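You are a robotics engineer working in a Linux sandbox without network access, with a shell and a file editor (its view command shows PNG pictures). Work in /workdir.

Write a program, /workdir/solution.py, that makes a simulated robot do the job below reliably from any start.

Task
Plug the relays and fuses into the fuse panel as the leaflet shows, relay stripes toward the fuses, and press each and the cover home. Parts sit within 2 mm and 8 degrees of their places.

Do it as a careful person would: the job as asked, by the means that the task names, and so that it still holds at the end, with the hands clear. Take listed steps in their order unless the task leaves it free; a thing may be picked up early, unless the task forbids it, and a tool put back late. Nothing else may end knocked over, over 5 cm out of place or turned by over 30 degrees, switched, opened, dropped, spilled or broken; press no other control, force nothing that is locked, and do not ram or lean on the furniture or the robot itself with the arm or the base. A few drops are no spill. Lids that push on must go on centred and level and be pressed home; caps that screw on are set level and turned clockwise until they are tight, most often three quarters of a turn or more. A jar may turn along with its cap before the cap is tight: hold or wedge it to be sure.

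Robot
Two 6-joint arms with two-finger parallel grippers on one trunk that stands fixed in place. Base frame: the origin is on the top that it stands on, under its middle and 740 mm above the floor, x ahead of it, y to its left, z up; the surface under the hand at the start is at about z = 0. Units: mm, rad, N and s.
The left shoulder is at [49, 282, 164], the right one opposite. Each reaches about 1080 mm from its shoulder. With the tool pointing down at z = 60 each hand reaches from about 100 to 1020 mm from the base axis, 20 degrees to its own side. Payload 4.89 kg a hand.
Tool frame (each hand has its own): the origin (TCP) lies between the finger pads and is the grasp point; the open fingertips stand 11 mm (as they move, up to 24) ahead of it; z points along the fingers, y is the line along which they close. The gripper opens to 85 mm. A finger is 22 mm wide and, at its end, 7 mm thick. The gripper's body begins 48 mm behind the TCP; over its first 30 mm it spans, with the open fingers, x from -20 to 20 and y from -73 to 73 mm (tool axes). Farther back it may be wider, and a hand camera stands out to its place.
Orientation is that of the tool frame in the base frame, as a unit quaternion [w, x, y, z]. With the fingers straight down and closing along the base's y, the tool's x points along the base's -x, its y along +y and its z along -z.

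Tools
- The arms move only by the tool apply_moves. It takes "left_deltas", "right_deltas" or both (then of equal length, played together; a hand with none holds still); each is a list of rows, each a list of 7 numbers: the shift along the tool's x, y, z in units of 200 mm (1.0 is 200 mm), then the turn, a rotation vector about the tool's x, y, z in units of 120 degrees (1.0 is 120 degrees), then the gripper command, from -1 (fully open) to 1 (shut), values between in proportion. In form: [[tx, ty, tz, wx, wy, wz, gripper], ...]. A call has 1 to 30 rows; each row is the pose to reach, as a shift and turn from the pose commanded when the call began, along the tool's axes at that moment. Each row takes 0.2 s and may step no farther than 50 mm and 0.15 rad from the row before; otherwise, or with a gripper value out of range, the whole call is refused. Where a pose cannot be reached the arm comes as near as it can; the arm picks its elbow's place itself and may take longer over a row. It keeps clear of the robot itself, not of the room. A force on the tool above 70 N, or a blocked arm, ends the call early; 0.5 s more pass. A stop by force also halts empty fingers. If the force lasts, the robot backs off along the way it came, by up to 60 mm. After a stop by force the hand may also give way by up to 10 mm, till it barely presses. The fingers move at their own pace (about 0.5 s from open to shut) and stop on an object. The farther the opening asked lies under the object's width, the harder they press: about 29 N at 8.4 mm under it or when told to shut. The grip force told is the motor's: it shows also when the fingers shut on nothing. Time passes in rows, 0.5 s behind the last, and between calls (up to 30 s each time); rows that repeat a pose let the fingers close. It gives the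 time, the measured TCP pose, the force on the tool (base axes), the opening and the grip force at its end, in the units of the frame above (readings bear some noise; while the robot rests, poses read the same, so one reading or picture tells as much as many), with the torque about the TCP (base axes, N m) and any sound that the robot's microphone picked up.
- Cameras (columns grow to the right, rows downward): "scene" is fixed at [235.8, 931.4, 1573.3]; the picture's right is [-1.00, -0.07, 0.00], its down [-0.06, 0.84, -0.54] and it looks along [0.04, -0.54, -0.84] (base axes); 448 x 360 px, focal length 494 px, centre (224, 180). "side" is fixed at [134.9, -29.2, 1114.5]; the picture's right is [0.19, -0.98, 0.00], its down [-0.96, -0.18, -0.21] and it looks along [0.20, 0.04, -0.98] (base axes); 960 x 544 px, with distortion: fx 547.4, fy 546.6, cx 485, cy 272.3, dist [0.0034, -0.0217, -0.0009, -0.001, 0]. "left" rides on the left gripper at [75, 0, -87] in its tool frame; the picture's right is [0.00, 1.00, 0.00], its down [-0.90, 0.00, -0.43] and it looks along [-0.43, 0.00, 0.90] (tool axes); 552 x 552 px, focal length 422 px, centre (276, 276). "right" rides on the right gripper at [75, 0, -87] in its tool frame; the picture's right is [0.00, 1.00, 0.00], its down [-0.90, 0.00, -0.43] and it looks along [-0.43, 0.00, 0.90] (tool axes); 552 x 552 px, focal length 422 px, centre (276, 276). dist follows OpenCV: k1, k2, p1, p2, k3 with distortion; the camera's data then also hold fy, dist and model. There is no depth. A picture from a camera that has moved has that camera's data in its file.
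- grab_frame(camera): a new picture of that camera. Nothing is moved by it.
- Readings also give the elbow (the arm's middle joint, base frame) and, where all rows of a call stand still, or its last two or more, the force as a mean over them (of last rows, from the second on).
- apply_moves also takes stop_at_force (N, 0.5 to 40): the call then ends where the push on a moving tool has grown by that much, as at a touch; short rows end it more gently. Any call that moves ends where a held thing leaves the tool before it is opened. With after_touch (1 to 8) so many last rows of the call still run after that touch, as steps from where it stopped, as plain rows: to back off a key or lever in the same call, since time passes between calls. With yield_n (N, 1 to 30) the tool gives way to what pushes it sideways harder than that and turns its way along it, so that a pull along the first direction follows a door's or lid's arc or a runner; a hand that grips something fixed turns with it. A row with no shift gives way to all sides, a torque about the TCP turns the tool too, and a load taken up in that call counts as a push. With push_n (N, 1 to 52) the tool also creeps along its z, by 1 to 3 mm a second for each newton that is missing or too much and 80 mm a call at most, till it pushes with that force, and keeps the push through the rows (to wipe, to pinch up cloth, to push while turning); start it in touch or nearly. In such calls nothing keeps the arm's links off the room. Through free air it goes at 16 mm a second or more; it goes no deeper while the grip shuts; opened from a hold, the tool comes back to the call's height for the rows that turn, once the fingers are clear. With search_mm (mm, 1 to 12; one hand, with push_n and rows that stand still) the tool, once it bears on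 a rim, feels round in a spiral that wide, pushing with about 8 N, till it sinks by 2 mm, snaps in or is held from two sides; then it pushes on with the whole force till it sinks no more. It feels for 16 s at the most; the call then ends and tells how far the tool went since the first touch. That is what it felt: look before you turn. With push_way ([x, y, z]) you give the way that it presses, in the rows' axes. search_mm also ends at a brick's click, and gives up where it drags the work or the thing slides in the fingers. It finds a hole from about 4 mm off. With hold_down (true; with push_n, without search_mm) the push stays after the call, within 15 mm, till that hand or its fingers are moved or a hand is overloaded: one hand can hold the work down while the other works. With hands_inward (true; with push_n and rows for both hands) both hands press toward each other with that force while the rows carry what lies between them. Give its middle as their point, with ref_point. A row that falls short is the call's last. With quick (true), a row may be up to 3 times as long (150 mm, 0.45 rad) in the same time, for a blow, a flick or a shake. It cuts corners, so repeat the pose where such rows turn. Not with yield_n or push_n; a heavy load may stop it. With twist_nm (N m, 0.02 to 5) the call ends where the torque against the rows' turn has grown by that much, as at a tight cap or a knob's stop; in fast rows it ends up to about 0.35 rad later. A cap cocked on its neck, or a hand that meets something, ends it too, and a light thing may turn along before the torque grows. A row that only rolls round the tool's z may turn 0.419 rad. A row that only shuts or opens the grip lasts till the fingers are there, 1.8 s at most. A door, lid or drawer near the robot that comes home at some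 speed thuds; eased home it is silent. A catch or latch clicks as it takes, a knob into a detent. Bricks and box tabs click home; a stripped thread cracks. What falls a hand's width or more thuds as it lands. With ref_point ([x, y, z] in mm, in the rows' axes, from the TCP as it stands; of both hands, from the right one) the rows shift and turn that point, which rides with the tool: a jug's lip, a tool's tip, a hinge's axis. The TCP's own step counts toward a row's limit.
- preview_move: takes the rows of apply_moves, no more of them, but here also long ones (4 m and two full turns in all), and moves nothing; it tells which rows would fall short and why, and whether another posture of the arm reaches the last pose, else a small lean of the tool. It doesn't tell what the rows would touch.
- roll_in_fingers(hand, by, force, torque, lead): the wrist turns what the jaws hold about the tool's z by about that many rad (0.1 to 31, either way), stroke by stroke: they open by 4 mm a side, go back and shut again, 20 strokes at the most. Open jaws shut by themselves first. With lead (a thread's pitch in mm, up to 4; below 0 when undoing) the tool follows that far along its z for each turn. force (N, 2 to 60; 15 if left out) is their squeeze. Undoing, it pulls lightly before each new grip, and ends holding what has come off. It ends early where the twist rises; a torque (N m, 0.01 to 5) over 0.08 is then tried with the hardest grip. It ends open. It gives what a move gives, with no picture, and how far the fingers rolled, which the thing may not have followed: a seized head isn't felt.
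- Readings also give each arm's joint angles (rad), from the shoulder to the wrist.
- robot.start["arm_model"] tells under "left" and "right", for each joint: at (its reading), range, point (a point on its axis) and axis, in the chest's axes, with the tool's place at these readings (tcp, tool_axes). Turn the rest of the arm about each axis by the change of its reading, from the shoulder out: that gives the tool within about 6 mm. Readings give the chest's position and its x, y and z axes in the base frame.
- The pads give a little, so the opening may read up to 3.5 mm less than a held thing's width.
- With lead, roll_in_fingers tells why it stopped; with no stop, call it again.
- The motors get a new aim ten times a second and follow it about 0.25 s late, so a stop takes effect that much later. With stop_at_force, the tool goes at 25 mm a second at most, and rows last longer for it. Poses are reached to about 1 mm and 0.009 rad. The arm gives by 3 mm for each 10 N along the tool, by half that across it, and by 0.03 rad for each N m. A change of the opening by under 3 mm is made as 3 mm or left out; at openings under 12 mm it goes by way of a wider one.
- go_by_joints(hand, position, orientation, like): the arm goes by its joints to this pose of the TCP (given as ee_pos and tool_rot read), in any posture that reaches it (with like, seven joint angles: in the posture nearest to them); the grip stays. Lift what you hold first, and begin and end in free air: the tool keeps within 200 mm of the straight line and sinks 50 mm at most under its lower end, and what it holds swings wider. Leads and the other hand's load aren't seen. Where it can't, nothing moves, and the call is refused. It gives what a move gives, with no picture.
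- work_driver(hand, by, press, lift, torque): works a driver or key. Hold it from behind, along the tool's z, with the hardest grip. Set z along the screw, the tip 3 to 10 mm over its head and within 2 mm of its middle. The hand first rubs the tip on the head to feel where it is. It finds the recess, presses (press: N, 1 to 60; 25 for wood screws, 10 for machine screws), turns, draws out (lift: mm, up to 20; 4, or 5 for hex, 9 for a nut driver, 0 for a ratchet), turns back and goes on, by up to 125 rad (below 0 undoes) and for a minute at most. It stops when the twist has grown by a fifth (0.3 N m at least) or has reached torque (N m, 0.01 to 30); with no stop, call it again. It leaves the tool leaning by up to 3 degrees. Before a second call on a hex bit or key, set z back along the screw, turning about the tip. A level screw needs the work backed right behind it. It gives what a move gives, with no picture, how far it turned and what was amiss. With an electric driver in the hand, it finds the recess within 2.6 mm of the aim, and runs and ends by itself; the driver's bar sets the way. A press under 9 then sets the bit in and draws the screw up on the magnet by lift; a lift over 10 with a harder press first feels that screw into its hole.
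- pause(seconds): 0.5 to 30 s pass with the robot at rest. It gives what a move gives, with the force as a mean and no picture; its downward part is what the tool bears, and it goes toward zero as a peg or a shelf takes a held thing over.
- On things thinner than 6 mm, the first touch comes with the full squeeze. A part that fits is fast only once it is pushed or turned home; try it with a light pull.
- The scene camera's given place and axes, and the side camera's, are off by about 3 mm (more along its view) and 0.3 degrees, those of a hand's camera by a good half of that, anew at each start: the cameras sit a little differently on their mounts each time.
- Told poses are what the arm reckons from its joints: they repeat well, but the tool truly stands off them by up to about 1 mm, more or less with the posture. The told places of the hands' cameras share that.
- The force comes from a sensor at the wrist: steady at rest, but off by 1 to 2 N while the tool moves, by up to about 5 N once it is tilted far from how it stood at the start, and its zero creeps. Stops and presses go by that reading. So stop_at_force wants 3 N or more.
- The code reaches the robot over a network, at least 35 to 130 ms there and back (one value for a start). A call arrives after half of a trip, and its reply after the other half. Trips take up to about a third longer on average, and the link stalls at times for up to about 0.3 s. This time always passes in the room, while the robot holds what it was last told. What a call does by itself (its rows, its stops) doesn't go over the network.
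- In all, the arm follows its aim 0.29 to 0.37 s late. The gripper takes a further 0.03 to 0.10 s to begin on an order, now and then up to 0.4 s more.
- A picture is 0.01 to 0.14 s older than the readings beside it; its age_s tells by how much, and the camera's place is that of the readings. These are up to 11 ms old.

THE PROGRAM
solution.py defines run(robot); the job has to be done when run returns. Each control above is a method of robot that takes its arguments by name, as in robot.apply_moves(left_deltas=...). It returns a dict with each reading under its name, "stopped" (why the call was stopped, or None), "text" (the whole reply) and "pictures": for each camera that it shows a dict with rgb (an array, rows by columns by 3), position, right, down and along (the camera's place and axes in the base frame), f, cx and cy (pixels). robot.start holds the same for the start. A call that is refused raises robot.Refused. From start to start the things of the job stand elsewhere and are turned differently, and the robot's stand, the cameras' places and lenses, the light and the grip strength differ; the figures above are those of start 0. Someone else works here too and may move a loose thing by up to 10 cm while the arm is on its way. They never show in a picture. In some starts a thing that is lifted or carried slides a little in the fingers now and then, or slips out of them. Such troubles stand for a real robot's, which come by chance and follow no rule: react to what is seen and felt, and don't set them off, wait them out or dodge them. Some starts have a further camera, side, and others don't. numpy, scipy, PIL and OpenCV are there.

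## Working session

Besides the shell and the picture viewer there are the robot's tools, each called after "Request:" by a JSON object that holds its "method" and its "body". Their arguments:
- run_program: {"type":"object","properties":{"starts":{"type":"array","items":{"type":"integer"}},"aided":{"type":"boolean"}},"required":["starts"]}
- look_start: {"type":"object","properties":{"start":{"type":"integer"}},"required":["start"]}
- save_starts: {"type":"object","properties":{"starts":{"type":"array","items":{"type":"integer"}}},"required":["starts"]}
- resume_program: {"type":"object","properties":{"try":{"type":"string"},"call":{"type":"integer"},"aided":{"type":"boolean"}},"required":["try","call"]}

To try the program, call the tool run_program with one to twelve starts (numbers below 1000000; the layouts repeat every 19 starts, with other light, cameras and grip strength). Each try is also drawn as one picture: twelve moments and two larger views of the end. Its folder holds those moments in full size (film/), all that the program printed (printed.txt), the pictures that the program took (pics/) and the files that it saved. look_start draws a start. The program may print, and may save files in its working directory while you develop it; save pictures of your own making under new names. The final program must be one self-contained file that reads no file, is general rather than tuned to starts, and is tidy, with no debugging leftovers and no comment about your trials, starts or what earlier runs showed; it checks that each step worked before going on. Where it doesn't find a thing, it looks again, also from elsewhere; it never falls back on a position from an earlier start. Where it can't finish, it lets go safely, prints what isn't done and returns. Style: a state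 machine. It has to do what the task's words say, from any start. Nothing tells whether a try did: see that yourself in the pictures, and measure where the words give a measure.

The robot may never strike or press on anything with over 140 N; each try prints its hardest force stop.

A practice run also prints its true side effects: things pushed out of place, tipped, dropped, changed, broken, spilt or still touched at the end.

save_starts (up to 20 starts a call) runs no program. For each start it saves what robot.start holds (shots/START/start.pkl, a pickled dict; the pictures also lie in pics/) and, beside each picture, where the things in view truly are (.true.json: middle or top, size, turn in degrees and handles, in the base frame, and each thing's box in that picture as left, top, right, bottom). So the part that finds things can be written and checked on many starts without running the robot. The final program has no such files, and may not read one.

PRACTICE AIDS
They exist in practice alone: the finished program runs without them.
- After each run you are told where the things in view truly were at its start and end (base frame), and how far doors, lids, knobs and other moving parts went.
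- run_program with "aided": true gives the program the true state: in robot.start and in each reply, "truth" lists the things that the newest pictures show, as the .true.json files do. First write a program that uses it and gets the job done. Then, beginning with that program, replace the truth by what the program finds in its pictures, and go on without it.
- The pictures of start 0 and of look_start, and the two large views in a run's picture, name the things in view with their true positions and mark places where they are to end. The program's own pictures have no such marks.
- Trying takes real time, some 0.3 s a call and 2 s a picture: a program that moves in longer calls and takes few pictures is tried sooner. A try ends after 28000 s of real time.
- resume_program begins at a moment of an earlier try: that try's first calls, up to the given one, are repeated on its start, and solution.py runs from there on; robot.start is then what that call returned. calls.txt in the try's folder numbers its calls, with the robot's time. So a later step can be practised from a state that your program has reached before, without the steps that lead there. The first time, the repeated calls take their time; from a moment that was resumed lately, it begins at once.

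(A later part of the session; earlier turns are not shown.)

```bash
cd /workdir; cat src/d_arm.py src/e_picture.py src/f_fit.py
```

```text
# --------------------------------------------------------------------------------------
# Driving one arm
# --------------------------------------------------------------------------------------

class Arm:
    """Turns tool poses into rows of apply_moves and keeps the newest readings."""

    MAX_ROWS, ROW_LENGTH, ROW_TURN = 24, 42.0, 0.125

    def __init__(self, robot, name):
        self.robot, self.name = robot, name
        self.chain = Chain(name, robot.start)
        self.reply = robot.start
        self.aim = self.pose
        self.opening = WIDE_OPEN
        self.camera_error = np.zeros(6)

    @property
    def pose(self):
        w, x, y, z = self.reply[self.name + "_tool_rot"]
        return pose_of(Rotation.from_quat([x, y, z, w]).as_matrix(), self.reply[self.name + "_ee_pos"])

    @property
    def joints(self):
        return np.delete(self.reply[self.name + "_joint angles"], 2)

    @property
    def gap(self):
        return self.reply[self.name + "_finger_gap"]

    def rows(self, poses):
        steps = inverse(self.aim) @ np.array(poses)
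        turns = turn_vector(steps)
        for last, vector in zip(turns, turns[1:]):
            # Past half a turn, a row has to go on the same way round as the one before.
            vector += 2 * math.pi * unit(vector) * np.round(unit(vector) @ (last - vector) / (2 * math.pi))
        grip = np.full((len(steps), 1), 1 - 2 * self.opening / WIDE_OPEN)
        rows = np.hstack([origin_of(steps) / 200, turns / (120 * DEG), grip])
        return {self.name + "_deltas": rows.tolist()}

    def can_follow(self, path, then=()):
        """Whether the robot's own check lets the arm run along a path and on through some more poses."""
        picked = np.unique(np.linspace(0, len(path) - 1, 30 - len(then)).astype(int))
        try:
            return "would meet" not in self.robot.preview_move(**self.rows([*path[picked], *then]))["text"]
        except self.robot.Refused:
            return False

    def send(self, poses, **options):
        """One call through these poses. Tells whether it ran to its end."""
        try:
            self.reply = self.robot.apply_moves(**self.rows(poses), **options)
        except self.robot.Refused:
            return False
        ended = not self.reply["stopped"]
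        distance, angle = apart(poses[-1], self.pose)
        # The commanded pose is not told: track it, and draw it toward the readings.
        trusted = ended and "push_n" not in options and distance < 1.6 and angle < 0.02
        self.aim = between(poses[-1], self.pose, 0.3 if trusted else 1.0)
        return ended

    def follow(self, path):
        """Runs along a dense path in as few rows as the limits allow."""
        rows, last = [], self.aim
        for here, ahead in zip(path, [*path[1:], None]):
            if ahead is None:
                rows += [here, here]
                break
            distance, angle = apart(last, ahead)
            corner = apart(here, ahead)[0] < 1e-6 < apart(last, here)[0]
            if corner or distance > self.ROW_LENGTH or angle > self.ROW_TURN:
                rows += [here] * (2 if corner else 1)
                last = here
        while rows:
            batch, rows = rows[:self.MAX_ROWS - 2], rows[self.MAX_ROWS - 2:]
            if (not self.send([between(self.aim, batch[0], 0.5), *batch, batch[-1]])
                    or apart(batch[-1], self.pose)[0] > 8):
                return False
        return True

    def line(self, goal, step=25.0, rest=1, **options):
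        """Goes straight to a pose nearby, in rows of about that length."""
        distance, angle = apart(self.aim, goal)
        count = min(max(1, math.ceil(max(distance / step, angle / 0.1))), self.MAX_ROWS - rest)
        return self.send(between(self.aim, goal, [*np.arange(1, count + 1) / count] + [1] * rest), **options)

    def grip(self, opening):
        self.opening = opening
        self.send([self.aim] * 3)


# --------------------------------------------------------------------------------------
# Pictures
# --------------------------------------------------------------------------------------

# Each tone is a line through the plane of log(red / green) and log(blue / green), both taken
# relative to the table's, with a tolerance and a range of log brightness. Glare moves a colour
# along its line toward grey.
TONES = {
    "blue": ([(-0.15, 0.42), (-0.3, 0.57), (-0.65, 0.79), (-1.0, 0.9), (-0.55, 0.55)], 0.05, (-9, 9)),
    "green": ([(-0.2, -0.02), (-0.5, -0.22), (-0.9, -0.47), (-1.5, -0.7)], 0.02, (-9, 9)),
    "yellow": ([(0.03, -0.2), (0.07, -0.5), (0.12, -2.0)], 0.015, (-9, 9)),
    "orange": ([(0.19, -0.02), (0.38, -0.27), (0.5, -0.7), (0.62, -1.7)], 0.015, (-9, 9)),
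    "red": ([(0.3, 0.13), (0.8, 0.09), (1.6, -0.06), (1.3, -0.28), (0.85, -0.12)], 0.02, (-9, 9)),
    "black": ([(-0.025, 0.11), (-0.035, 0.16)], 0.03, (-9, -0.38)),
    "dark": ([(0.03, -0.04), (-0.035, 0.16)], 0.04, (-9, -1.15)),
    "white": ([(-0.03, 0.08), (-0.04, 0.11)], 0.022, (-0.45, 9)),
    "metal": ([(-0.04, 0.11), (-0.07, 0.19)], 0.03, (-0.7, 9)),
    "wood": ([(0.12, -0.11), (0.22, -0.33), (0.3, -0.5)], 0.015, (-9, 9)),
    "grey": ([(-0.04, 0.14), (-0.08, 0.22)], 0.035, (-1.2, 9)),
    "smoke": ([(-0.02, -0.005), (-0.05, 0.04)], 0.025, (-1.3, 9)),
    "table": ([(-0.012, 0.018), (0.035, -0.05)], 0.025, (-0.9, 9)),
}
FAR = 5000.0


def ramp(value, start, end):
    return np.clip((value - start) / (end - start), 0, 1)


def log_colours(rgb):
    """The two log colour ratios and the log brightness of each pixel."""
    logs = np.log(cv2.GaussianBlur(rgb.astype(np.float32), (0, 0), 0.9) + 8)
    return logs[..., ::2] - logs[..., 1:2], logs.mean(axis=-1)


def table_colour(shots):
    """The colour ratios and the brightness of the table as one camera shows it."""
    samples = np.vstack([np.dstack(log_colours(shot["rgb"]))[:330:6, ::6].reshape(-1, 3) for shot in shots])
    samples = samples[(length(samples[:, :2] - (0.05, -0.12)) < 0.22) & (samples[:, 2] > 4.0)]
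    colour = np.median(samples, axis=0)
    for radius in (0.12, 0.08, 0.05, 0.04, 0.03):
        colour = np.median(samples[length(samples[:, :2] - colour[:2]) < radius], axis=0)
    return colour


def entry_depth(box, eye, rays):
    """How far along each ray a box begins, FAR where the ray misses it."""
    start = (eye - origin_of(box.pose)) @ box.pose[:3, :3]
    way = rays @ box.pose[:3, :3]
    way = np.where(np.abs(way) < 1e-9, 1e-9, way)
    near, far = (-box.half * np.sign(way) - start) / way, (box.half * np.sign(way) - start) / way
    near, far = near.max(axis=-1), far.min(axis=-1)
    return np.where((near < far) & (near > 0), near, FAR)


def blocked(eye, points, spheres):
    """Whether one of the spheres lies between the eye and each point."""
    rays, centres = points - eye, spheres[:, :3] - eye
    depth = unit(rays) @ centres.T
    tangent = dot(centres, centres) - spheres[:, 3] ** 2
    return ((depth > 0) & (depth < length(rays)[:, None]) & (tangent > 0) & (depth ** 2 > tangent)).any(axis=-1)


def in_frame(cameras, points):
    """Whether points lie in the part of a hand camera's picture that the open fingers leave free."""
    local = placed(inverse(cameras), points)
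    u, v = np.moveaxis(local[..., :2] / np.maximum(local[..., 2:], 1.0), -1, 0)
    return (np.abs(u) < 0.6) & (v > -0.6) & ((v < 0.13) | (np.abs(u) < 0.26) & (v < 0.5))


def sample(image, pixels, border=0.0):
    """The image's values at pixel positions (n, m, 2)."""
    return cv2.remap(image, (pixels - 0.5).astype(np.float32), None, cv2.INTER_LINEAR,
                     borderMode=cv2.BORDER_CONSTANT, borderValue=border)


class Picture:
    """A hand camera's picture, with what the robot and known things hide in it."""

    def __init__(self, shot, colour, camera_error, gap, robot_spheres):
        self.rgb, self.focal, self.centre = shot["rgb"], shot["f"], np.array([shot["cx"], shot["cy"]])
        axes = Rotation.from_matrix(np.array([shot["right"], shot["down"], shot["along"]]).T).as_matrix()
        self.told = pose_of(axes, shot["position"])
        self.camera = nudged(self.told, camera_error)
        self.chroma, self.light = log_colours(self.rgb)
        self.chroma -= colour[:2]
        table = length(self.chroma) < 0.04
        self.light -= np.median(self.light[table]) if table.mean() > 0.08 else colour[2]
        self.layers = {}
        self.robot_depth = self.depth = self.draw_robot(gap, robot_spheres)
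        self.hide([])

    @property
    def eye(self):
        return origin_of(self.camera)

    def pixels(self, local):
        return self.centre + self.focal * local[..., :2] / np.maximum(local[..., 2:], 1.0)

    def project(self, points):
        local = placed(inverse(self.camera), points)
        return self.pixels(local), local[..., 2]

    def draw_robot(self, gap, spheres):
        depth = np.full(self.light.shape, FAR, np.float32)
        centres, depths = self.project(spheres[:, :3])
        for index in np.argsort(-depths):
            radius, distance = spheres[index, 3], depths[index]
            if distance > 1.2 * radius:
                size = self.focal * radius / math.sqrt(distance ** 2 - radius ** 2)
                cv2.circle(depth, np.int32(centres[index]), int(size), float(distance - radius / 2), -1)
        for side in (-1, 1):
            finger = np.vstack([finger_points(gap), grid((-20, 20), (side * gap / 2, side * 75), (-35, -60))])
            finger = placed(inverse(CAMERA_ON_TOOL), finger[finger[:, 1] * side > 0])
            hull = cv2.convexHull(np.int32(self.pixels(finger)))
            cv2.fillConvexPoly(depth, hull, 0.0)
            cv2.polylines(depth, [hull], True, 0.0, 7)
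        depth[-22:] = 0
        return depth

    def hide(self, things):
        """Notes how far one can see at each pixel, with these things in the way."""
        self.depth = self.robot_depth.copy()
        size = np.array(self.light.shape[::-1])
        for box in POST + [box for thing in things for box in thing.boxes()]:
            corners, depths = self.project(box.corners())
            if depths.max() < 1:
                continue
            low, high = (corners.min(axis=0), corners.max(axis=0) + 1) if depths.min() > 1 else (0 * size, size)
            (left, top), (right, bottom) = np.clip([low, high], 0, size).astype(int)
            if right > left + 2 and bottom > top + 2:
                pixels = np.dstack(np.meshgrid(np.arange(left + 1, right, 2), np.arange(top + 1, bottom, 2)))
                rays = np.dstack([(pixels - self.centre) / self.focal, np.ones(pixels.shape[:2])])
                depth = entry_depth(box, self.eye, rays @ self.camera[:3, :3].T).astype(np.float32)
                window = self.depth[top:bottom, left:right]
                np.minimum(window, cv2.resize(depth, window.shape[::-1], interpolation=cv2.INTER_NEAREST), window)

    def shows(self, points, slack=4.0):
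        """Whether each of the points (n, m, 3) is in plain view."""
        pixels, depths = self.project(points)
        return sample(self.depth, pixels) > np.maximum(depths - slack, 1.0)

    def tone(self, name):
        """How well each pixel matches a tone, from 0 to 1."""
        if name not in self.layers:
            line, tolerance, (darkest, brightest) = TONES[name]
            line = np.array(line, np.float32)
            chroma = cv2.GaussianBlur(self.chroma, (0, 0), 1.5) if name in ("white", "smoke") else self.chroma
            u, v = cv2.split(chroma)
            miss = np.inf
            for start, way in zip(line, np.diff(line, axis=0)):
                share = np.clip(((u - start[0]) * way[0] + (v - start[1]) * way[1]) / (way @ way), 0, 1)
                nearest = start[0] + share * way[0], start[1] + share * way[1]
                spread = tolerance + 0.1 * cv2.magnitude(*nearest)
                miss = np.minimum(miss, cv2.magnitude(u - nearest[0], v - nearest[1]) / spread)
            self.layers[name] = (np.exp(-0.25 * miss ** 2 - 0.04 * miss ** 4)
                                 * ramp(self.light, darkest - 0.2, darkest + 0.1)
                                 * ramp(self.light, brightest + 0.25, brightest - 0.1)).astype(np.float32)
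            if name == "black":
                self.layers[name] = np.maximum(self.layers[name], self.tone("dark"))
            if name == "smoke":
                self.layers[name] *= ramp(self.table_light() - self.light, 0.08, 0.3)
        return self.layers[name]

    def subtract(self, earlier, panel):
        """Keeps only what has changed since an earlier picture from the same place, and takes it for the cover."""
        points = placed(panel, grid((-90, 90), (-90, 90), [5]))
        warp = cv2.getPerspectiveTransform(*(np.float32(picture.project(points)[0]) for picture in (earlier, self)))
        free = cv2.erode(np.float32(FAR * (earlier.depth == FAR)), np.ones((15, 15), np.uint8))
        before = np.dstack([earlier.chroma, earlier.light, free])
        before = cv2.warpPerspective(before, warp, self.light.shape)
        change = np.dstack([self.chroma, self.light]) - before[..., :3]
        # Shadows change the light over wide areas.
        change -= cv2.resize(ndimage.median_filter(change[::8, ::8], (25, 25, 1)), self.light.shape)
        self.chroma, self.light, self.depth = change[..., :2], change[..., 2], np.minimum(self.depth, before[..., 3])
        self.layers = {"smoke": np.float32(ramp(length(cv2.GaussianBlur(change, (0, 0), 1.2) * (2, 2, 1)), 0.07, 0.2))}

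    def table_light(self):
        """The brightness of the bare table around each pixel."""
        bare = cv2.erode(np.where(self.tone("table") > 0.6, self.light, -0.5), np.ones((5, 5), np.uint8))
        return cv2.blur(cv2.dilate(bare, np.ones((71, 71), np.uint8)), (41, 41))

    def edges(self):
        """The structure tensor, scaled so that every clear edge answers with about 1."""
        if "edges" not in self.layers:
            channels = np.dstack([self.light, 0.8 * self.chroma])
            du, dv = (cv2.Sobel(channels, cv2.CV_32F, *order, scale=0.125) for order in ((1, 0), (0, 1)))
            tensor = np.dstack([dot(du, du), dot(du, dv), dot(dv, dv)])
            strongest = cv2.dilate(np.sqrt(tensor[..., 0] + tensor[..., 2]), np.ones((5, 5), np.uint8))
            self.layers["edges"] = tensor / (cv2.blur(strongest, (3, 3))[..., None] + 0.02) ** 2
        return self.layers["edges"]


# --------------------------------------------------------------------------------------
# Fitting the things' shapes to pictures
# --------------------------------------------------------------------------------------

PIN_PLACES = [(8.4, 0), (-7.7, 0), (0, 8.4), (0, -8.4)]
# The middle and the half sizes of each slot in the panel's top.
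SLOTS = np.array([(FUSE_ROW + x, home_on_panel("fuse", n)[1, 3], 5.3, 1.8) for n in range(8) for x in (-8.2, 8.2)]
                 + [(RELAY_ROW + x, home_on_panel("relay", n)[1, 3] + y, *((1.6, 4.35) if x > 0 else (4.35, 1.6)))
                    for n in range(5) for x, y in PIN_PLACES])


class Figure:
    """What a thing looks like: a box of one tone, and marks of other tones on or near it."""

    def __init__(self, box, tone=None, marks=(), spacing=5.0, fringe=1.6, black_base=False):
        self.box, self.tone, self.marks, self.fringe, self.black_base = box, tone, marks, fringe, black_base
        counts = np.clip(np.round(2 * box.half / spacing), 2, 9).astype(int)
        steps = [((np.arange(n) + 0.5) * 2 / n - 1) for n in counts]
        faces, edges = [], []
        for axis, sign in itertools.product(range(3), (-1, 1)):
            spots = grid(*[[sign] if other == axis else steps[other][::2] - steps[other][::2].mean()
                           for other in range(3)])
            area = np.prod(np.delete(box.half, axis)) / len(spots)
            faces += [(*spot * box.half, *sign * area * np.eye(3)[axis]) for spot in spots]
        for axis, first, second in itertools.product(range(3), (-1, 1), (-1, 1)):
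            along, a, b = np.roll(np.eye(3), -axis, axis=0)
            edges += [(*(step * along + first * a + second * b) * box.half,
                       *along * box.half[axis] / counts[axis], *first * a, *second * b) for step in steps[axis]]
        self.face_points, self.face_areas = np.hsplit(np.array(faces), 2)
        self.edge_points, self.edge_steps, *self.edge_normals = np.hsplit(np.array(edges), 4)

    def agreement(self, picture, poses, colour, unseen, trust):
        """How well the thing at each pose explains a picture, from 0 to about 0.9.

        What is hidden counts as unseen, and trust is the weight of the marks. White shows only
        where it faces up: elsewhere it takes on the table's colour, though it never looks black.
        """
        local = inverse(picture.camera) @ poses @ self.box.pose
        eye = origin_of(inverse(local))[:, None]
        body = picture.tone(self.tone or colour)

        def mean(values, weights, pixels, points, hidden=unseen):
            seen = sample(picture.depth, pixels) > np.maximum(points[..., 2] - 4, 1)
            values = np.where(seen, values, hidden)
            return (np.sum(values * weights, axis=1) + 1e-3 * hidden) / (np.sum(weights, axis=1) + 1e-3)

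        def paint(normals):
            """For faces with these normals: 2 for the body's tone, 1 for black and 0 for neither."""
            up = dot(poses[:, None, 2, :3], unit(normals)) > (0.55 if colour == "white" else -2)
            return np.where((normals[:, 2] < 0) & self.black_base & (colour != "black"), 1, 2 * up)

        def match(paints, pixels):
            values = sample(body, pixels)
            return np.where(paints == 1, sample(picture.tone("black"), pixels), values) if self.black_base else values

        points = placed(local, self.face_points)
        pixels, paints = picture.pixels(points), paint(self.face_areas)
        facing = np.maximum(dot(unit(eye - self.face_points), self.face_areas), 0)
        fill = mean(match(paints, pixels), facing * (paints > 0), pixels, points)
        if colour == "white":
            fill -= 2 * mean(sample(picture.tone("black"), pixels) * (paints == 0), facing, pixels, points, 0.0)

        points = placed(local, self.edge_points)
        pixels = picture.pixels(points)
        step = picture.pixels(placed(local, self.edge_points + self.edge_steps)) - pixels
        extent, normal = length(step), unit(step[..., ::-1] * (1, -1))
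        first, second = (dot(eye - self.edge_points, normals) > 0 for normals in self.edge_normals)
        sides = first * paint(self.edge_normals[0]), second * paint(self.edge_normals[1])
        outward = np.where((sides[0] > sides[1])[..., None], *self.edge_normals[::-1])
        normal *= np.sign(dot(normal, picture.pixels(placed(local, self.edge_points + outward)) - pixels))[..., None]
        reach = normal * (self.fringe * picture.focal / np.maximum(points[..., 2:], 1.0))
        paints = np.maximum(*sides)
        outline = mean(match(paints, pixels - reach) - match(paints, pixels + reach),
                       extent * (sides[0] != sides[1]), pixels, points)
        tensor = sample(picture.edges(), pixels)
        across = dot(tensor, np.dstack([normal[..., 0] ** 2, 2 * normal.prod(axis=-1), normal[..., 1] ** 2]))
        edges = mean(np.sqrt(np.maximum(across, 0)), extent * ((first ^ second) + 0.4 * (first & second)),
                     pixels, points)

        marks = []
        for tone, spots in self.marks:
            spots = placed(inverse(self.box.pose), spots)
            way = eye - spots
            way = np.where(np.abs(way) < 1e-6, 1e-6, way)
            near, far = ((sign * np.sign(way) * self.box.half - spots) / way for sign in (-1, 1))
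            behind = (near.max(axis=-1) < far.min(axis=-1)) & (far.min(axis=-1) > 0)
            points = placed(local, spots)
            pixels = picture.pixels(points)
            marks.append(mean(np.where(behind, 0.5, sample(picture.tone(tone), pixels)),
                              np.where(behind, 0.3, 1.0), pixels, points))
        return 0.22 * fill + 0.28 * outline + 0.5 * edges + (trust * (np.mean(marks, axis=0) - edges) if marks else 0)


FIGURES = {
    "fuse": Figure(Box.spanning((-13.7, -4, -22), (13.7, 4, 0)), spacing=4.0, marks=[
        ("metal", grid((-10.2, -6.2, 6.2, 10.2), [0], (-24.5, -27.5, -30.5)))]),
    "relay": Figure(Box.spanning((-13.8, -13.8, -27), (13.8, 13.8, 0)), black_base=True, marks=[
        ("metal", np.array([(x, y, z) for x, y in PIN_PLACES for z in (-30.5, -33.5, -36.5)])),
        ("black", np.vstack([grid((-9, 0, 9), (-14.2, 14.2), [-26.6]), grid((-14.2, 14.2), (-9, 0, 9), [-26.6]),
                             grid((-11, -7, 7, 11), (-11, 11), [-27.7])]))]),
    "cover": Figure(SHAPES["cover"][0], "smoke", spacing=12.0, fringe=3.0),
    "panel": Figure(SHAPES["panel"][0], "grey", spacing=12.0, fringe=3.0, marks=[
        ("black", np.c_[SLOTS[:, :2], np.full(len(SLOTS), 0.1)]),
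        ("white", grid((7.5, 14.5), (np.arange(5) - 2) * RELAY_PITCH, [0.1]))]),
    "relay block": Figure(SHAPES["relay block"][0], "wood", spacing=12.0, fringe=3.0),
    "fuse block": Figure(SHAPES["fuse block"][0], "wood", spacing=12.0, fringe=3.0),
    "leaflet": Figure(LEAFLET_BOARD, "white", spacing=20.0, fringe=5.0),
}
RANDOM = np.random.default_rng(0)


class Fitter:
    """Searches for the pose of one thing that agrees best with some pictures."""

    def __init__(self, kind, colour, pictures, supports=(), trust=0.2):
        self.figure, self.colour, self.pictures = FIGURES[kind], colour, pictures
        self.shape, self.supports, self.trust = SHAPES[kind], supports, trust
        self.pivot = origin_of(self.figure.box.pose)

    def score(self, poses, unseen=0.4):
        chunks = np.array_split(poses, 1 + len(poses) // 1500)
        scores = np.concatenate([np.mean([self.figure.agreement(picture, chunk, self.colour, unseen, self.trust)
                                          for picture in self.pictures], axis=0) for chunk in chunks])
        return scores - 0.012 * self.unrest(poses) if self.supports else scores

    def unrest(self, poses):
        """By how much each pose floats above its supports or sinks into them. Pins may stand in holes."""
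        body, pins = (placed(poses @ box.pose, grid(*[(-1, 0, 1)] * 3) * box.half) for box in self.shape)
        body_gaps, pin_gaps = (np.min([box.distance(points).min(axis=-1) for box in self.supports], axis=0)
                               for points in (body, pins))
        sunk = -np.minimum(body_gaps, pins[..., 2].min(axis=-1))
        return np.maximum(np.maximum(sunk, np.minimum(body_gaps, pin_gaps)) - 1.5, 0)

    def best(self, poses, count):
        return poses[np.argsort(-self.score(poses))[:count]]

    def climb(self, poses, spread, rounds=9, brood=40, axes=np.eye(3)):
        """Improves each pose by ever smaller random shifts and turns; returns the best and its score.

        The spread gives the first size of the three shifts and the three turns along the axes.
        """
        def varied(twists):
            middles = placed(poses, self.pivot[None])
            return (shift(middles + twists[..., :3] @ axes.T) @ turn(twists[..., 3:] @ axes.T)
                    @ shift(-middles) @ poses[:, None])

        for number, scale in enumerate(np.geomspace(1, 0.08, rounds)):
            twists = RANDOM.normal(size=(len(poses), brood // 2, 6)) * scale * np.array(spread)
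            twists = np.concatenate([twists, -twists], axis=1)
            scores = self.score(varied(twists).reshape(-1, 4, 4)).reshape(len(poses), -1)
            weights = np.exp(-np.argsort(np.argsort(-scores)) / (0.06 * brood))[..., None]
            poses = varied(np.sum(twists * weights, axis=1, keepdims=True) / weights.sum(axis=1, keepdims=True))[:, 0]
            if number >= 2:
                poses = self.best(poses, (len(poses) + 1) // 2)
        scores = self.score(poses)
        return poses[scores.argmax()], scores.max()

    def evidence(self, pose):
        """The score of what is in view at a pose, lowered where that is little."""
        low, high = (self.score(pose[None], unseen)[0] for unseen in (0.0, 1.0))
        return low / (0.1 + 0.9 * (1 + low - high))
```

```bash
cd /workdir; cat src/g_find.py
```

```text
# --------------------------------------------------------------------------------------
# Finding things
# --------------------------------------------------------------------------------------

ON_THE_LEVEL = np.array([1.0, 1.0, 0.0, 0.0, 0.0, 1.0])


class TopView:
    """The table from above, put together from pictures."""

    CELL = 3.0
    POINTS = np.dstack(np.meshgrid(np.arange(-170, 860, CELL), np.arange(-780, 780, CELL), indexing="ij"))

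    def __init__(self, pictures):
        self.pictures, self.lookups = pictures, {}

    def tone(self, name, height):
        """The mean of a tone at that height over the pictures that show each cell."""
        if height not in self.lookups:
            points = np.dstack([self.POINTS, np.full(self.POINTS.shape[:2], height)])
            self.lookups[height] = [(picture.project(points)[0].astype(np.float32), picture.shows(points))
                                    for picture in self.pictures]
        total, count = np.zeros((2,) + self.POINTS.shape[:2], np.float32)
        for picture, (pixels, shown) in zip(self.pictures, self.lookups[height]):
            total += shown * sample(picture.tone(name), pixels)
            count += shown
        return total / (count + 0.05)

    def spots(self, name, height, half, count, things):
        """Places (x, y, yaw) on the table where a patch of that tone and size stands out most."""
        tone = self.tone(name, height)
        for panel in (thing for thing in things if thing.kind == "panel"):
            tone *= TABLE.moved(panel.pose).distance(np.dstack([self.POINTS, np.full(tone.shape, -10)])) < 0
        size = int((math.hypot(*half) + 15) / self.CELL)
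        offsets = np.dstack(np.mgrid[-size:size + 1, -size:size + 1]) * self.CELL
        yaws = np.arange(0, 180, 180 if half[0] == half[1] else 5) * DEG
        answers = []
        for yaw in yaws:
            excess = (np.abs(offsets @ turn(Z, yaw)[:2, :2]) - half).max(axis=-1)
            inside, ring = excess < 0, (excess > 5) & (excess < 14)
            answers.append(cv2.filter2D(tone, -1, np.float32(inside / inside.sum() - 0.8 * ring / ring.sum())))
        answer, yaw = np.max(answers, axis=0), yaws[np.argmax(answers, axis=0)]
        found = []
        while len(found) < count and answer.max() > 0.08:
            cell = np.unravel_index(answer.argmax(), answer.shape)
            found.append((*self.POINTS[cell], yaw[cell]))
            answer[length(self.POINTS - self.POINTS[cell]) < 2.2 * min(half)] = 0
        return found


def showing(pictures, point, radius, count):
    """The pictures that show the surroundings of a point best."""
    points = (point + radius * grid((-1, 0, 1), (-1, 0, 1), [0]))[None]
    shares = np.array([picture.shows(points, radius).mean() for picture in pictures])
    merits = shares - np.array([length(picture.eye - point) for picture in pictures]) / 1500
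    return [pictures[index] for index in np.argsort(-merits)[:count] if shares[index] > 0.4 * shares.max() > 0]


def find_leaflet(pictures):
    fitter = Fitter("leaflet", "", pictures)
    seeds = fitter.best(upright(*grid(np.arange(440, 800, 20), np.arange(-300, 301, 30), [0]).T), 6)
    pose = fitter.climb(seeds, ON_THE_LEVEL * (15, 15, 0, 0, 0, 0.05), brood=24)[0]
    return Thing("leaflet", pose)


def find_large(kind, view, things):
    """Candidates for the panel, a block or the cover, each with its score."""
    figure, found = FIGURES[kind], []
    top = PANEL_TOP if kind == "panel" else 0.0
    for x, y, yaw in view.spots(figure.tone, 20, figure.box.half[:2], 5 if kind == "cover" else 2, things):
        pictures = showing(view.pictures, np.array([x, y, 20]), 50, 4)
        if pictures:
            seeds = upright(x, y, yaw + np.array([0, 0, math.pi, math.pi]), top)
            pose, score = Fitter(kind, "", pictures).climb(seeds, ON_THE_LEVEL * (4, 4, 0, 0, 0, 0.04), rounds=11)
            if not intrudes(Thing(kind, pose), things):
                found.append((score, Thing(kind, pose)))
    return found


def fit_resting(fitter, kind, attitude, centre, floor, reach=4):
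    steps = range(-reach, reach + 1, 4)
    x, y, yaw = grid(steps, steps, np.arange(0, 360, 5 if kind == "cover" else 15) * DEG).T
    seeds = fitter.best(at_rest(kind, attitude, centre[0] + x, centre[1] + y, yaw, floor), 5)
    if kind == "cover":
        seeds = fitter.best(np.concatenate(seeds[:, None] @ shift(grid([0], range(-100, 101, 4), [0]))), 5)
    return fitter.climb(seeds, ON_THE_LEVEL * (2, 2, 0, 0, 0, 0.04 if kind == "cover" else 0.1), brood=24)


def fit_tumbled(fitter, centre):
    """Fits a part in any attitude and at any height, near a point and where the pictures show most of its colour."""
    count = 2000
    way = fitter.pictures[0].eye - centre
    on_ray = centre + way * ((RANDOM.uniform(4, 62, count) - centre[2]) / way[2])[:, None]
    around = np.tile(on_ray, (10, 1)) + RANDOM.uniform(-18, 18, (10 * count, 3)) * (1, 1, 0)
    shares = sum(sample(cv2.GaussianBlur(picture.tone(fitter.colour), (0, 0), 20), picture.project(around[None])[0])[0]
                 for picture in fitter.pictures)
    centres = np.vstack([on_ray + RANDOM.normal(0, 2.5, (count, 3)), *[around[np.argsort(-shares)[:count // 10]]] * 10])
    seeds = pose_of(Rotation.random(len(centres), RANDOM).as_matrix(), centres) @ shift(-fitter.pivot)
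    pose = fitter.climb(fitter.best(seeds, 24), (3, 3, 4, 0.25, 0.25, 0.25), rounds=12)[0]
    # A body looks much the same when turned by quarters; the pins tell which way it is.
    return fitter.climb(fitter.best(quarter_turns(pose, fitter.pivot), 8), (1.5, 1.5, 2, 0.1, 0.1, 0.1), rounds=12)


def find_fallen_cover(pictures):
    """The cover if it rests on the panel or beside it, though not flat on the table; or None.

    Its roll is left out unless it lies on its side: upright jaws hold it all the same.
    """
    fitter, fits = Fitter("cover", "", pictures), []
    height, pitch, roll = grid(range(15, 80, 8), np.arange(-18, 19, 6) * DEG, np.arange(-90, 90, 15) * DEG).T
    for x, y, yaw in TopView(pictures).spots("smoke", 50, fitter.figure.box.half[:2], 3, []):
        seeds = upright(x, y, yaw, height) @ turn(X, pitch) @ turn(Y, roll) @ shift(-fitter.pivot)
        fits.append(fitter.climb(fitter.best(seeds, 16), (4, 10, 4, 0.04, 0.15, 0.04), 14, axes=turn(Z, yaw)[:3, :3]))
    poses = [pose for pose, _ in fits if placed(pose, fitter.pivot[None])[0, 2] > 18]
    pose = max(poses, key=fitter.evidence, default=None)
    if pose is None or fitter.evidence(pose) < 0.5:
        return None
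    across = unit(np.cross(pose[:3, 1], Z))
    level = frame(across, np.cross(across, pose[:3, 1]), origin_of(pose @ shift(fitter.pivot))) @ shift(-fitter.pivot)
    return Thing("cover", level if abs(pose[2, 2]) > 0.55 else pose)


def quarter_turns(pose, pivot):
    return pose @ shift(pivot) @ pose_of(Rotation.create_group("O").as_matrix()) @ shift(-pivot)


def intrudes(thing, others):
    """Whether a thing's body would reach deep into another thing, or lie in good part within one."""
    body = thing.boxes()[0]
    outer, inner = (placed(body.pose, grid(*[steps] * 3) * body.half)
                    for steps in ((-1, 0, 1), np.linspace(-0.8, 0.8, 5)))
    return any(box.distance(outer).min() < -5 or np.mean(box.distance(inner) < 0) > 0.25
               for box in POST + [box for other in others for box in other.boxes()])


def find_parts(kind, colour, view, things, any_attitude=False):
    """Candidates for the parts of one kind and colour, each with its score."""
    found, searches = [], [(colour, LYING[kind], 1.0)]
    if kind == "relay":
        # One that is upside down shows only its black base, which tells less.
        searches.append(("black", STANDING[kind][0], 0.8))
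    for (tone, attitude, trust), floor in itertools.product(searches, (0, 23)):
        height = floor + 1.7 * attitude[1]
        for x, y, _ in view.spots(tone, height, (11, 11), 9 if tone == "black" else 6, things):
            centre = np.array([x, y, height])
            under, pictures = floor_under(centre, things), showing(view.pictures, centre, 12, 3)
            if pictures and (any_attitude or (under > 0) == (floor > 0)):
                fitter = Fitter(kind, colour, pictures)
                part = Thing(kind, fit_resting(fitter, kind, attitude, centre, under)[0], colour)
                if any_attitude:
                    part.pose = examine(part, pictures, things)[0].pose
                if not intrudes(part, things):
                    found.append((trust * fitter.evidence(part.pose), part))
    return found


def find_loose(kind, colour, view, things):
    return find_large(kind, view, things) if kind == "cover" else find_parts(kind, colour, view, things)


def choose(candidates, names, least):
    """The best candidates that fill the list of names, no two of them in one place."""
    chosen, names = [], list(names)
    for score, thing in sorted(candidates, key=lambda candidate: -candidate[0]):
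        if (score > least and thing.name in names
                and all(length(thing.centre - other.centre) > 21 for other in chosen)):
            chosen.append(thing)
            names.remove(thing.name)
    return chosen


# --------------------------------------------------------------------------------------
# Measuring things from close by
# --------------------------------------------------------------------------------------

def rectified(picture, pose, low, high, cell):
    """The brightness on a patch of a frame's x-y plane, where it is in view, and its points."""
    spots = np.dstack(np.meshgrid(*(np.arange(a, b + cell / 2, cell) for a, b in zip(low, high)), indexing="ij"))
    points = placed(pose, np.dstack([spots, np.zeros(spots.shape[:2])]))
    return sample(picture.light, picture.project(points)[0]), picture.shows(points, 8), spots


def sight_slots(picture, panel):
    """The numbers of the slots that a picture shows clearly, and their pixel positions."""
    cell, search, low = 0.25, 24, np.array([-56, -122])
    light, shown, spots = rectified(picture, panel, low, -low, cell)
    dark = cv2.morphologyEx(light, cv2.MORPH_BLACKHAT, np.ones((25, 25), np.uint8)) * shown

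    def window(slot, margin=0.0, offset=0):
        first, last = (np.round((slot[:2] + sign * (slot[2:] + margin) - low) / cell).astype(int) + offset
                       for sign in (-1, 1))
        return slice(first[0], last[0] + 1), slice(first[1], last[1] + 1)

    pattern = np.zeros_like(dark)
    for slot in SLOTS:
        pattern[window(slot)] = 1
    pattern = (pattern - cv2.blur(pattern, (17, 17)))[search:-search, search:-search]
    answer = cv2.matchTemplate(dark, pattern, cv2.TM_CCORR)
    offset = np.array(np.unravel_index(answer.argmax(), answer.shape)) - search
    numbers, middles = [], []
    for number, slot in enumerate(SLOTS):
        around = window(slot, 1.5, offset)
        contrast = np.percentile(dark[around], 85)
        weights = ramp(dark[around] / (contrast + 1e-6), 0.35, 0.65).ravel()
        if shown[around].all() and contrast > 0.2 and 0.6 < weights.sum() * cell ** 2 / (4 * slot[2] * slot[3]) < 1.4:
            numbers.append(number)
            middles.append((*weights @ spots[around].reshape(-1, 2) / weights.sum(), 0))
    return numbers, picture.project(placed(panel, np.reshape(middles, (-1, 3))))[0]


def measure_panel(pictures, panel):
    """The panel's pose and the error of the camera's mounting, from the slots in one hand's pictures."""
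    sightings = [(picture, *sight_slots(picture, panel)) for picture in pictures]
    sightings = [sighting for sighting in sightings if len(sighting[1]) >= 10]
    if len(sightings) < 3:
        return None
    spreads = np.r_[10, 10, 0.05, [1.2] * 3, [0.003] * 3, [0.35] * 3 * len(sightings)]

    def residuals(scaled):
        values = scaled * spreads
        slots = placed(panel @ upright(*values[:3]), np.c_[SLOTS[:, :2], np.zeros(len(SLOTS))])
        misses = []
        for (picture, numbers, pixels), sway in zip(sightings, values[9:].reshape(-1, 3)):
            camera = shift(sway) @ nudged(picture.told, values[3:9])
            misses.append(picture.pixels(placed(inverse(camera), slots[numbers])) - pixels)
        misses = np.concatenate(misses).ravel() / 0.5
        return np.r_[misses / (1 + (misses / 2) ** 2) ** 0.25, scaled]

    values = least_squares(residuals, np.zeros(len(spreads))).x * spreads
    return panel @ upright(*values[:3]), values[3:9]


def examine(thing, pictures, others):
    """Fits a thing afresh around its place, in whatever attitude it has. Returns it and the evidence."""
    kind, centre = thing.kind, thing.centre
    if kind == "cover" and abs(thing.pose[2, 1]) > 0.9:
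        # It has been stood on its end; which of its sides is open is known only from that.
        pose, evidence = refit(thing, pictures)
        return Thing(kind, pose), evidence
    supports = [GROUND] + [box for other in others for box in other.boxes() if box.distance(centre) < 60]
    floor = floor_under(centre, others)
    # A fuse's pins hardly show against the panel.
    pins_unclear = kind == "fuse" and floor > PANEL_TOP - 1
    fitter = Fitter(kind, thing.colour, pictures, () if kind == "cover" else supports, 0.05 if pins_unclear else 0.2)
    fits = [fit_resting(fitter, kind, attitude, centre, floor, 8) for attitude in [LYING[kind]] + STANDING[kind]]
    pose, score = max(fits, key=lambda fit: fit[1])
    fits = [fitter.climb(np.array([pose, pose, thing.pose]), (1.5, 1.5, 2, 0.12, 0.12, 0.06), rounds=12)]
    good_enough = 0.66 if pose[2, 3] < 15 else 0.9
    while kind != "cover" and len(fits) < 4 and max(fit[1] for fit in fits) < good_enough:
        fits.append(fit_tumbled(fitter, centre))
    tumbled, better = max(fits, key=lambda fit: fit[1])
    distance, angle = apart(pose @ shift(fitter.pivot), tumbled @ shift(fitter.pivot))
    sunk = kind == "cover" and placed(tumbled, SHAPES[kind][0].corners())[:, 2].min() < -2.5
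    if better > score + 0.045 and (distance > 3.5 or angle > 0.15) and not sunk:
        pose = tumbled
    found = Thing(kind, pose, thing.colour, facing_known=not pins_unclear)
    if kind != "fuse":
        found = face_relay(found, fitter) if kind == "relay" else face_cover(found, pictures)
    return found, fitter.evidence(found.pose)


def true_to_colour(thing, pictures):
    """Whether no other colour of its kind fits a thing clearly better."""
    scores = {colour: Fitter(kind, colour, pictures).score(thing.pose[None])[0]
              for kind, colour, _ in STEPS if kind == thing.kind}
    return all(score < scores[thing.colour] + 0.06 for score in scores.values())


def refit(thing, pictures):
    """The pose of a thing that may have been pushed a little, and the evidence for it."""
    fitter = Fitter(thing.kind, thing.colour, pictures)
    spread = ON_THE_LEVEL * (2, 2, 0, 0, 0, 1.2 / fitter.figure.box.half.max())
    pose = fitter.climb(np.array([thing.pose] * 2), spread)[0]
    return pose, fitter.evidence(pose)


def has_slid(kind, grasp, before, after):
    """Whether the edges of a held part lie elsewhere in the hand's picture than they did."""
    corners = before.pixels(placed(inverse(grasp @ CAMERA_ON_TOOL), SHAPES[kind][0].corners()))
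    (left, top), (right, bottom) = np.clip([corners.min(axis=0), corners.max(axis=0)], 7, 540).astype(int)
    inset = (right - left) // 5
    first, second = (np.sqrt(picture.edges()[:, left + inset:right - inset, 2]) for picture in (before, after))
    return cv2.matchTemplate(second[top - 7:bottom + 7], first[top - 6:bottom + 6], cv2.TM_CCOEFF_NORMED).max() < 0.24


def face_cover(cover, pictures):
    """Turns the cover's pose so that its label, seen as print or as a dark patch, is at -x."""
    poses, signs = cover.pose @ turn(Z, [0, math.pi]), np.zeros(2)
    for (side, pose), picture in itertools.product(enumerate(poses), pictures):
        light, shown, _ = rectified(picture, pose @ frame(Z, -X, (-21, 0, 0)), (10, -50), (19, 50), 0.5)
        if abs(unit(picture.eye - cover.centre) @ pose[:3, 0]) > 0.3 and shown.mean() > 0.9:
            levels = [np.median(light[:, first:first + 12]) for first in (20, 48, 140, 168)]
            busy = [np.median(np.abs(np.diff(light[:, a:b])).mean(axis=1)) for a, b in ((64, 136), (0, 32), (168, 200))]
            signs[side] += min(abs(levels[0] - levels[1]), abs(levels[2] - levels[3]))
            signs[side] += 3 * max(busy[0] - max(busy[1:]), 0)
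    return Thing("cover", poses[signs.argmax()], facing_known=bool(signs.max() > 0.02 + 2 * signs.min()))


def upside_down(cover, pictures):
    """Whether the cover lies open side up: only then does its far wall look much lighter than its near one."""
    contrasts = []
    for picture in pictures:
        across = unit(picture.eye - cover.centre) @ cover.pose[:3, 0]
        spots = grid((-21, 21), [*range(-100, -44, 5), *range(45, 101, 5)], range(9, 20, 2)) * (np.sign(across), 1, 1)
        walls = placed(cover.pose, spots).reshape(2, -1, 3)
        shown = picture.shows(walls).all(axis=0)
        if abs(across) > 0.5 and shown.mean() > 0.3:
            far, near = np.median(sample(picture.light, picture.project(walls)[0])[:, shown], axis=1)
            contrasts.append(far - near)
    return cover.pose[2, 2] > 0.9 and bool(contrasts) and np.mean(contrasts) > 0.16


def stripe_contrast(pose, colour, picture):
    """How clearly a picture shows the stripe where a relay at that pose has it; NaN if that side is out of view."""
    if unit(picture.eye - origin_of(pose)) @ pose[:3, 2] < 0.3:
        return np.nan
    light, shown, _ = rectified(picture, pose, (-14.5, -8), (10, 8), 0.5)
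    if shown[:21].mean() < 0.85:
        return np.nan
    light = -light if colour == "white" else light
    ridge = np.minimum(light[6:15] - light[:9], light[6:15] - light[12:21])
    lettering = np.median(np.ptp(light[24:], axis=1))
    return min(np.percentile(ridge, 20, axis=1).max(), 2 * lettering)


def face_relay(relay, fitter):
    """Turns a relay's pose by quarters till its pins and its stripe are where the pictures show them."""
    poses = quarter_turns(relay.pose, fitter.pivot)
    contrasts = np.fmax.reduce([[stripe_contrast(pose, relay.colour, picture) for pose in poses]
                                for picture in fitter.pictures])
    scores = fitter.score(poses)
    contrasts[scores < scores.max() - 0.12] = np.nan
    merits = scores + np.nan_to_num(0.3 * ramp(contrasts, 0.04, 0.3) - 0.08)
    # Where nothing tells, the stripe is taken to stand upright.
    best = np.argmax(merits + 0.01 * poses[:, 2, 1])
    rival = np.nanmax(np.r_[np.delete(contrasts, best), 0])
    return Thing("relay", poses[best], relay.colour, facing_known=bool(contrasts[best] > max(0.14, 1.8 * rival)))
```

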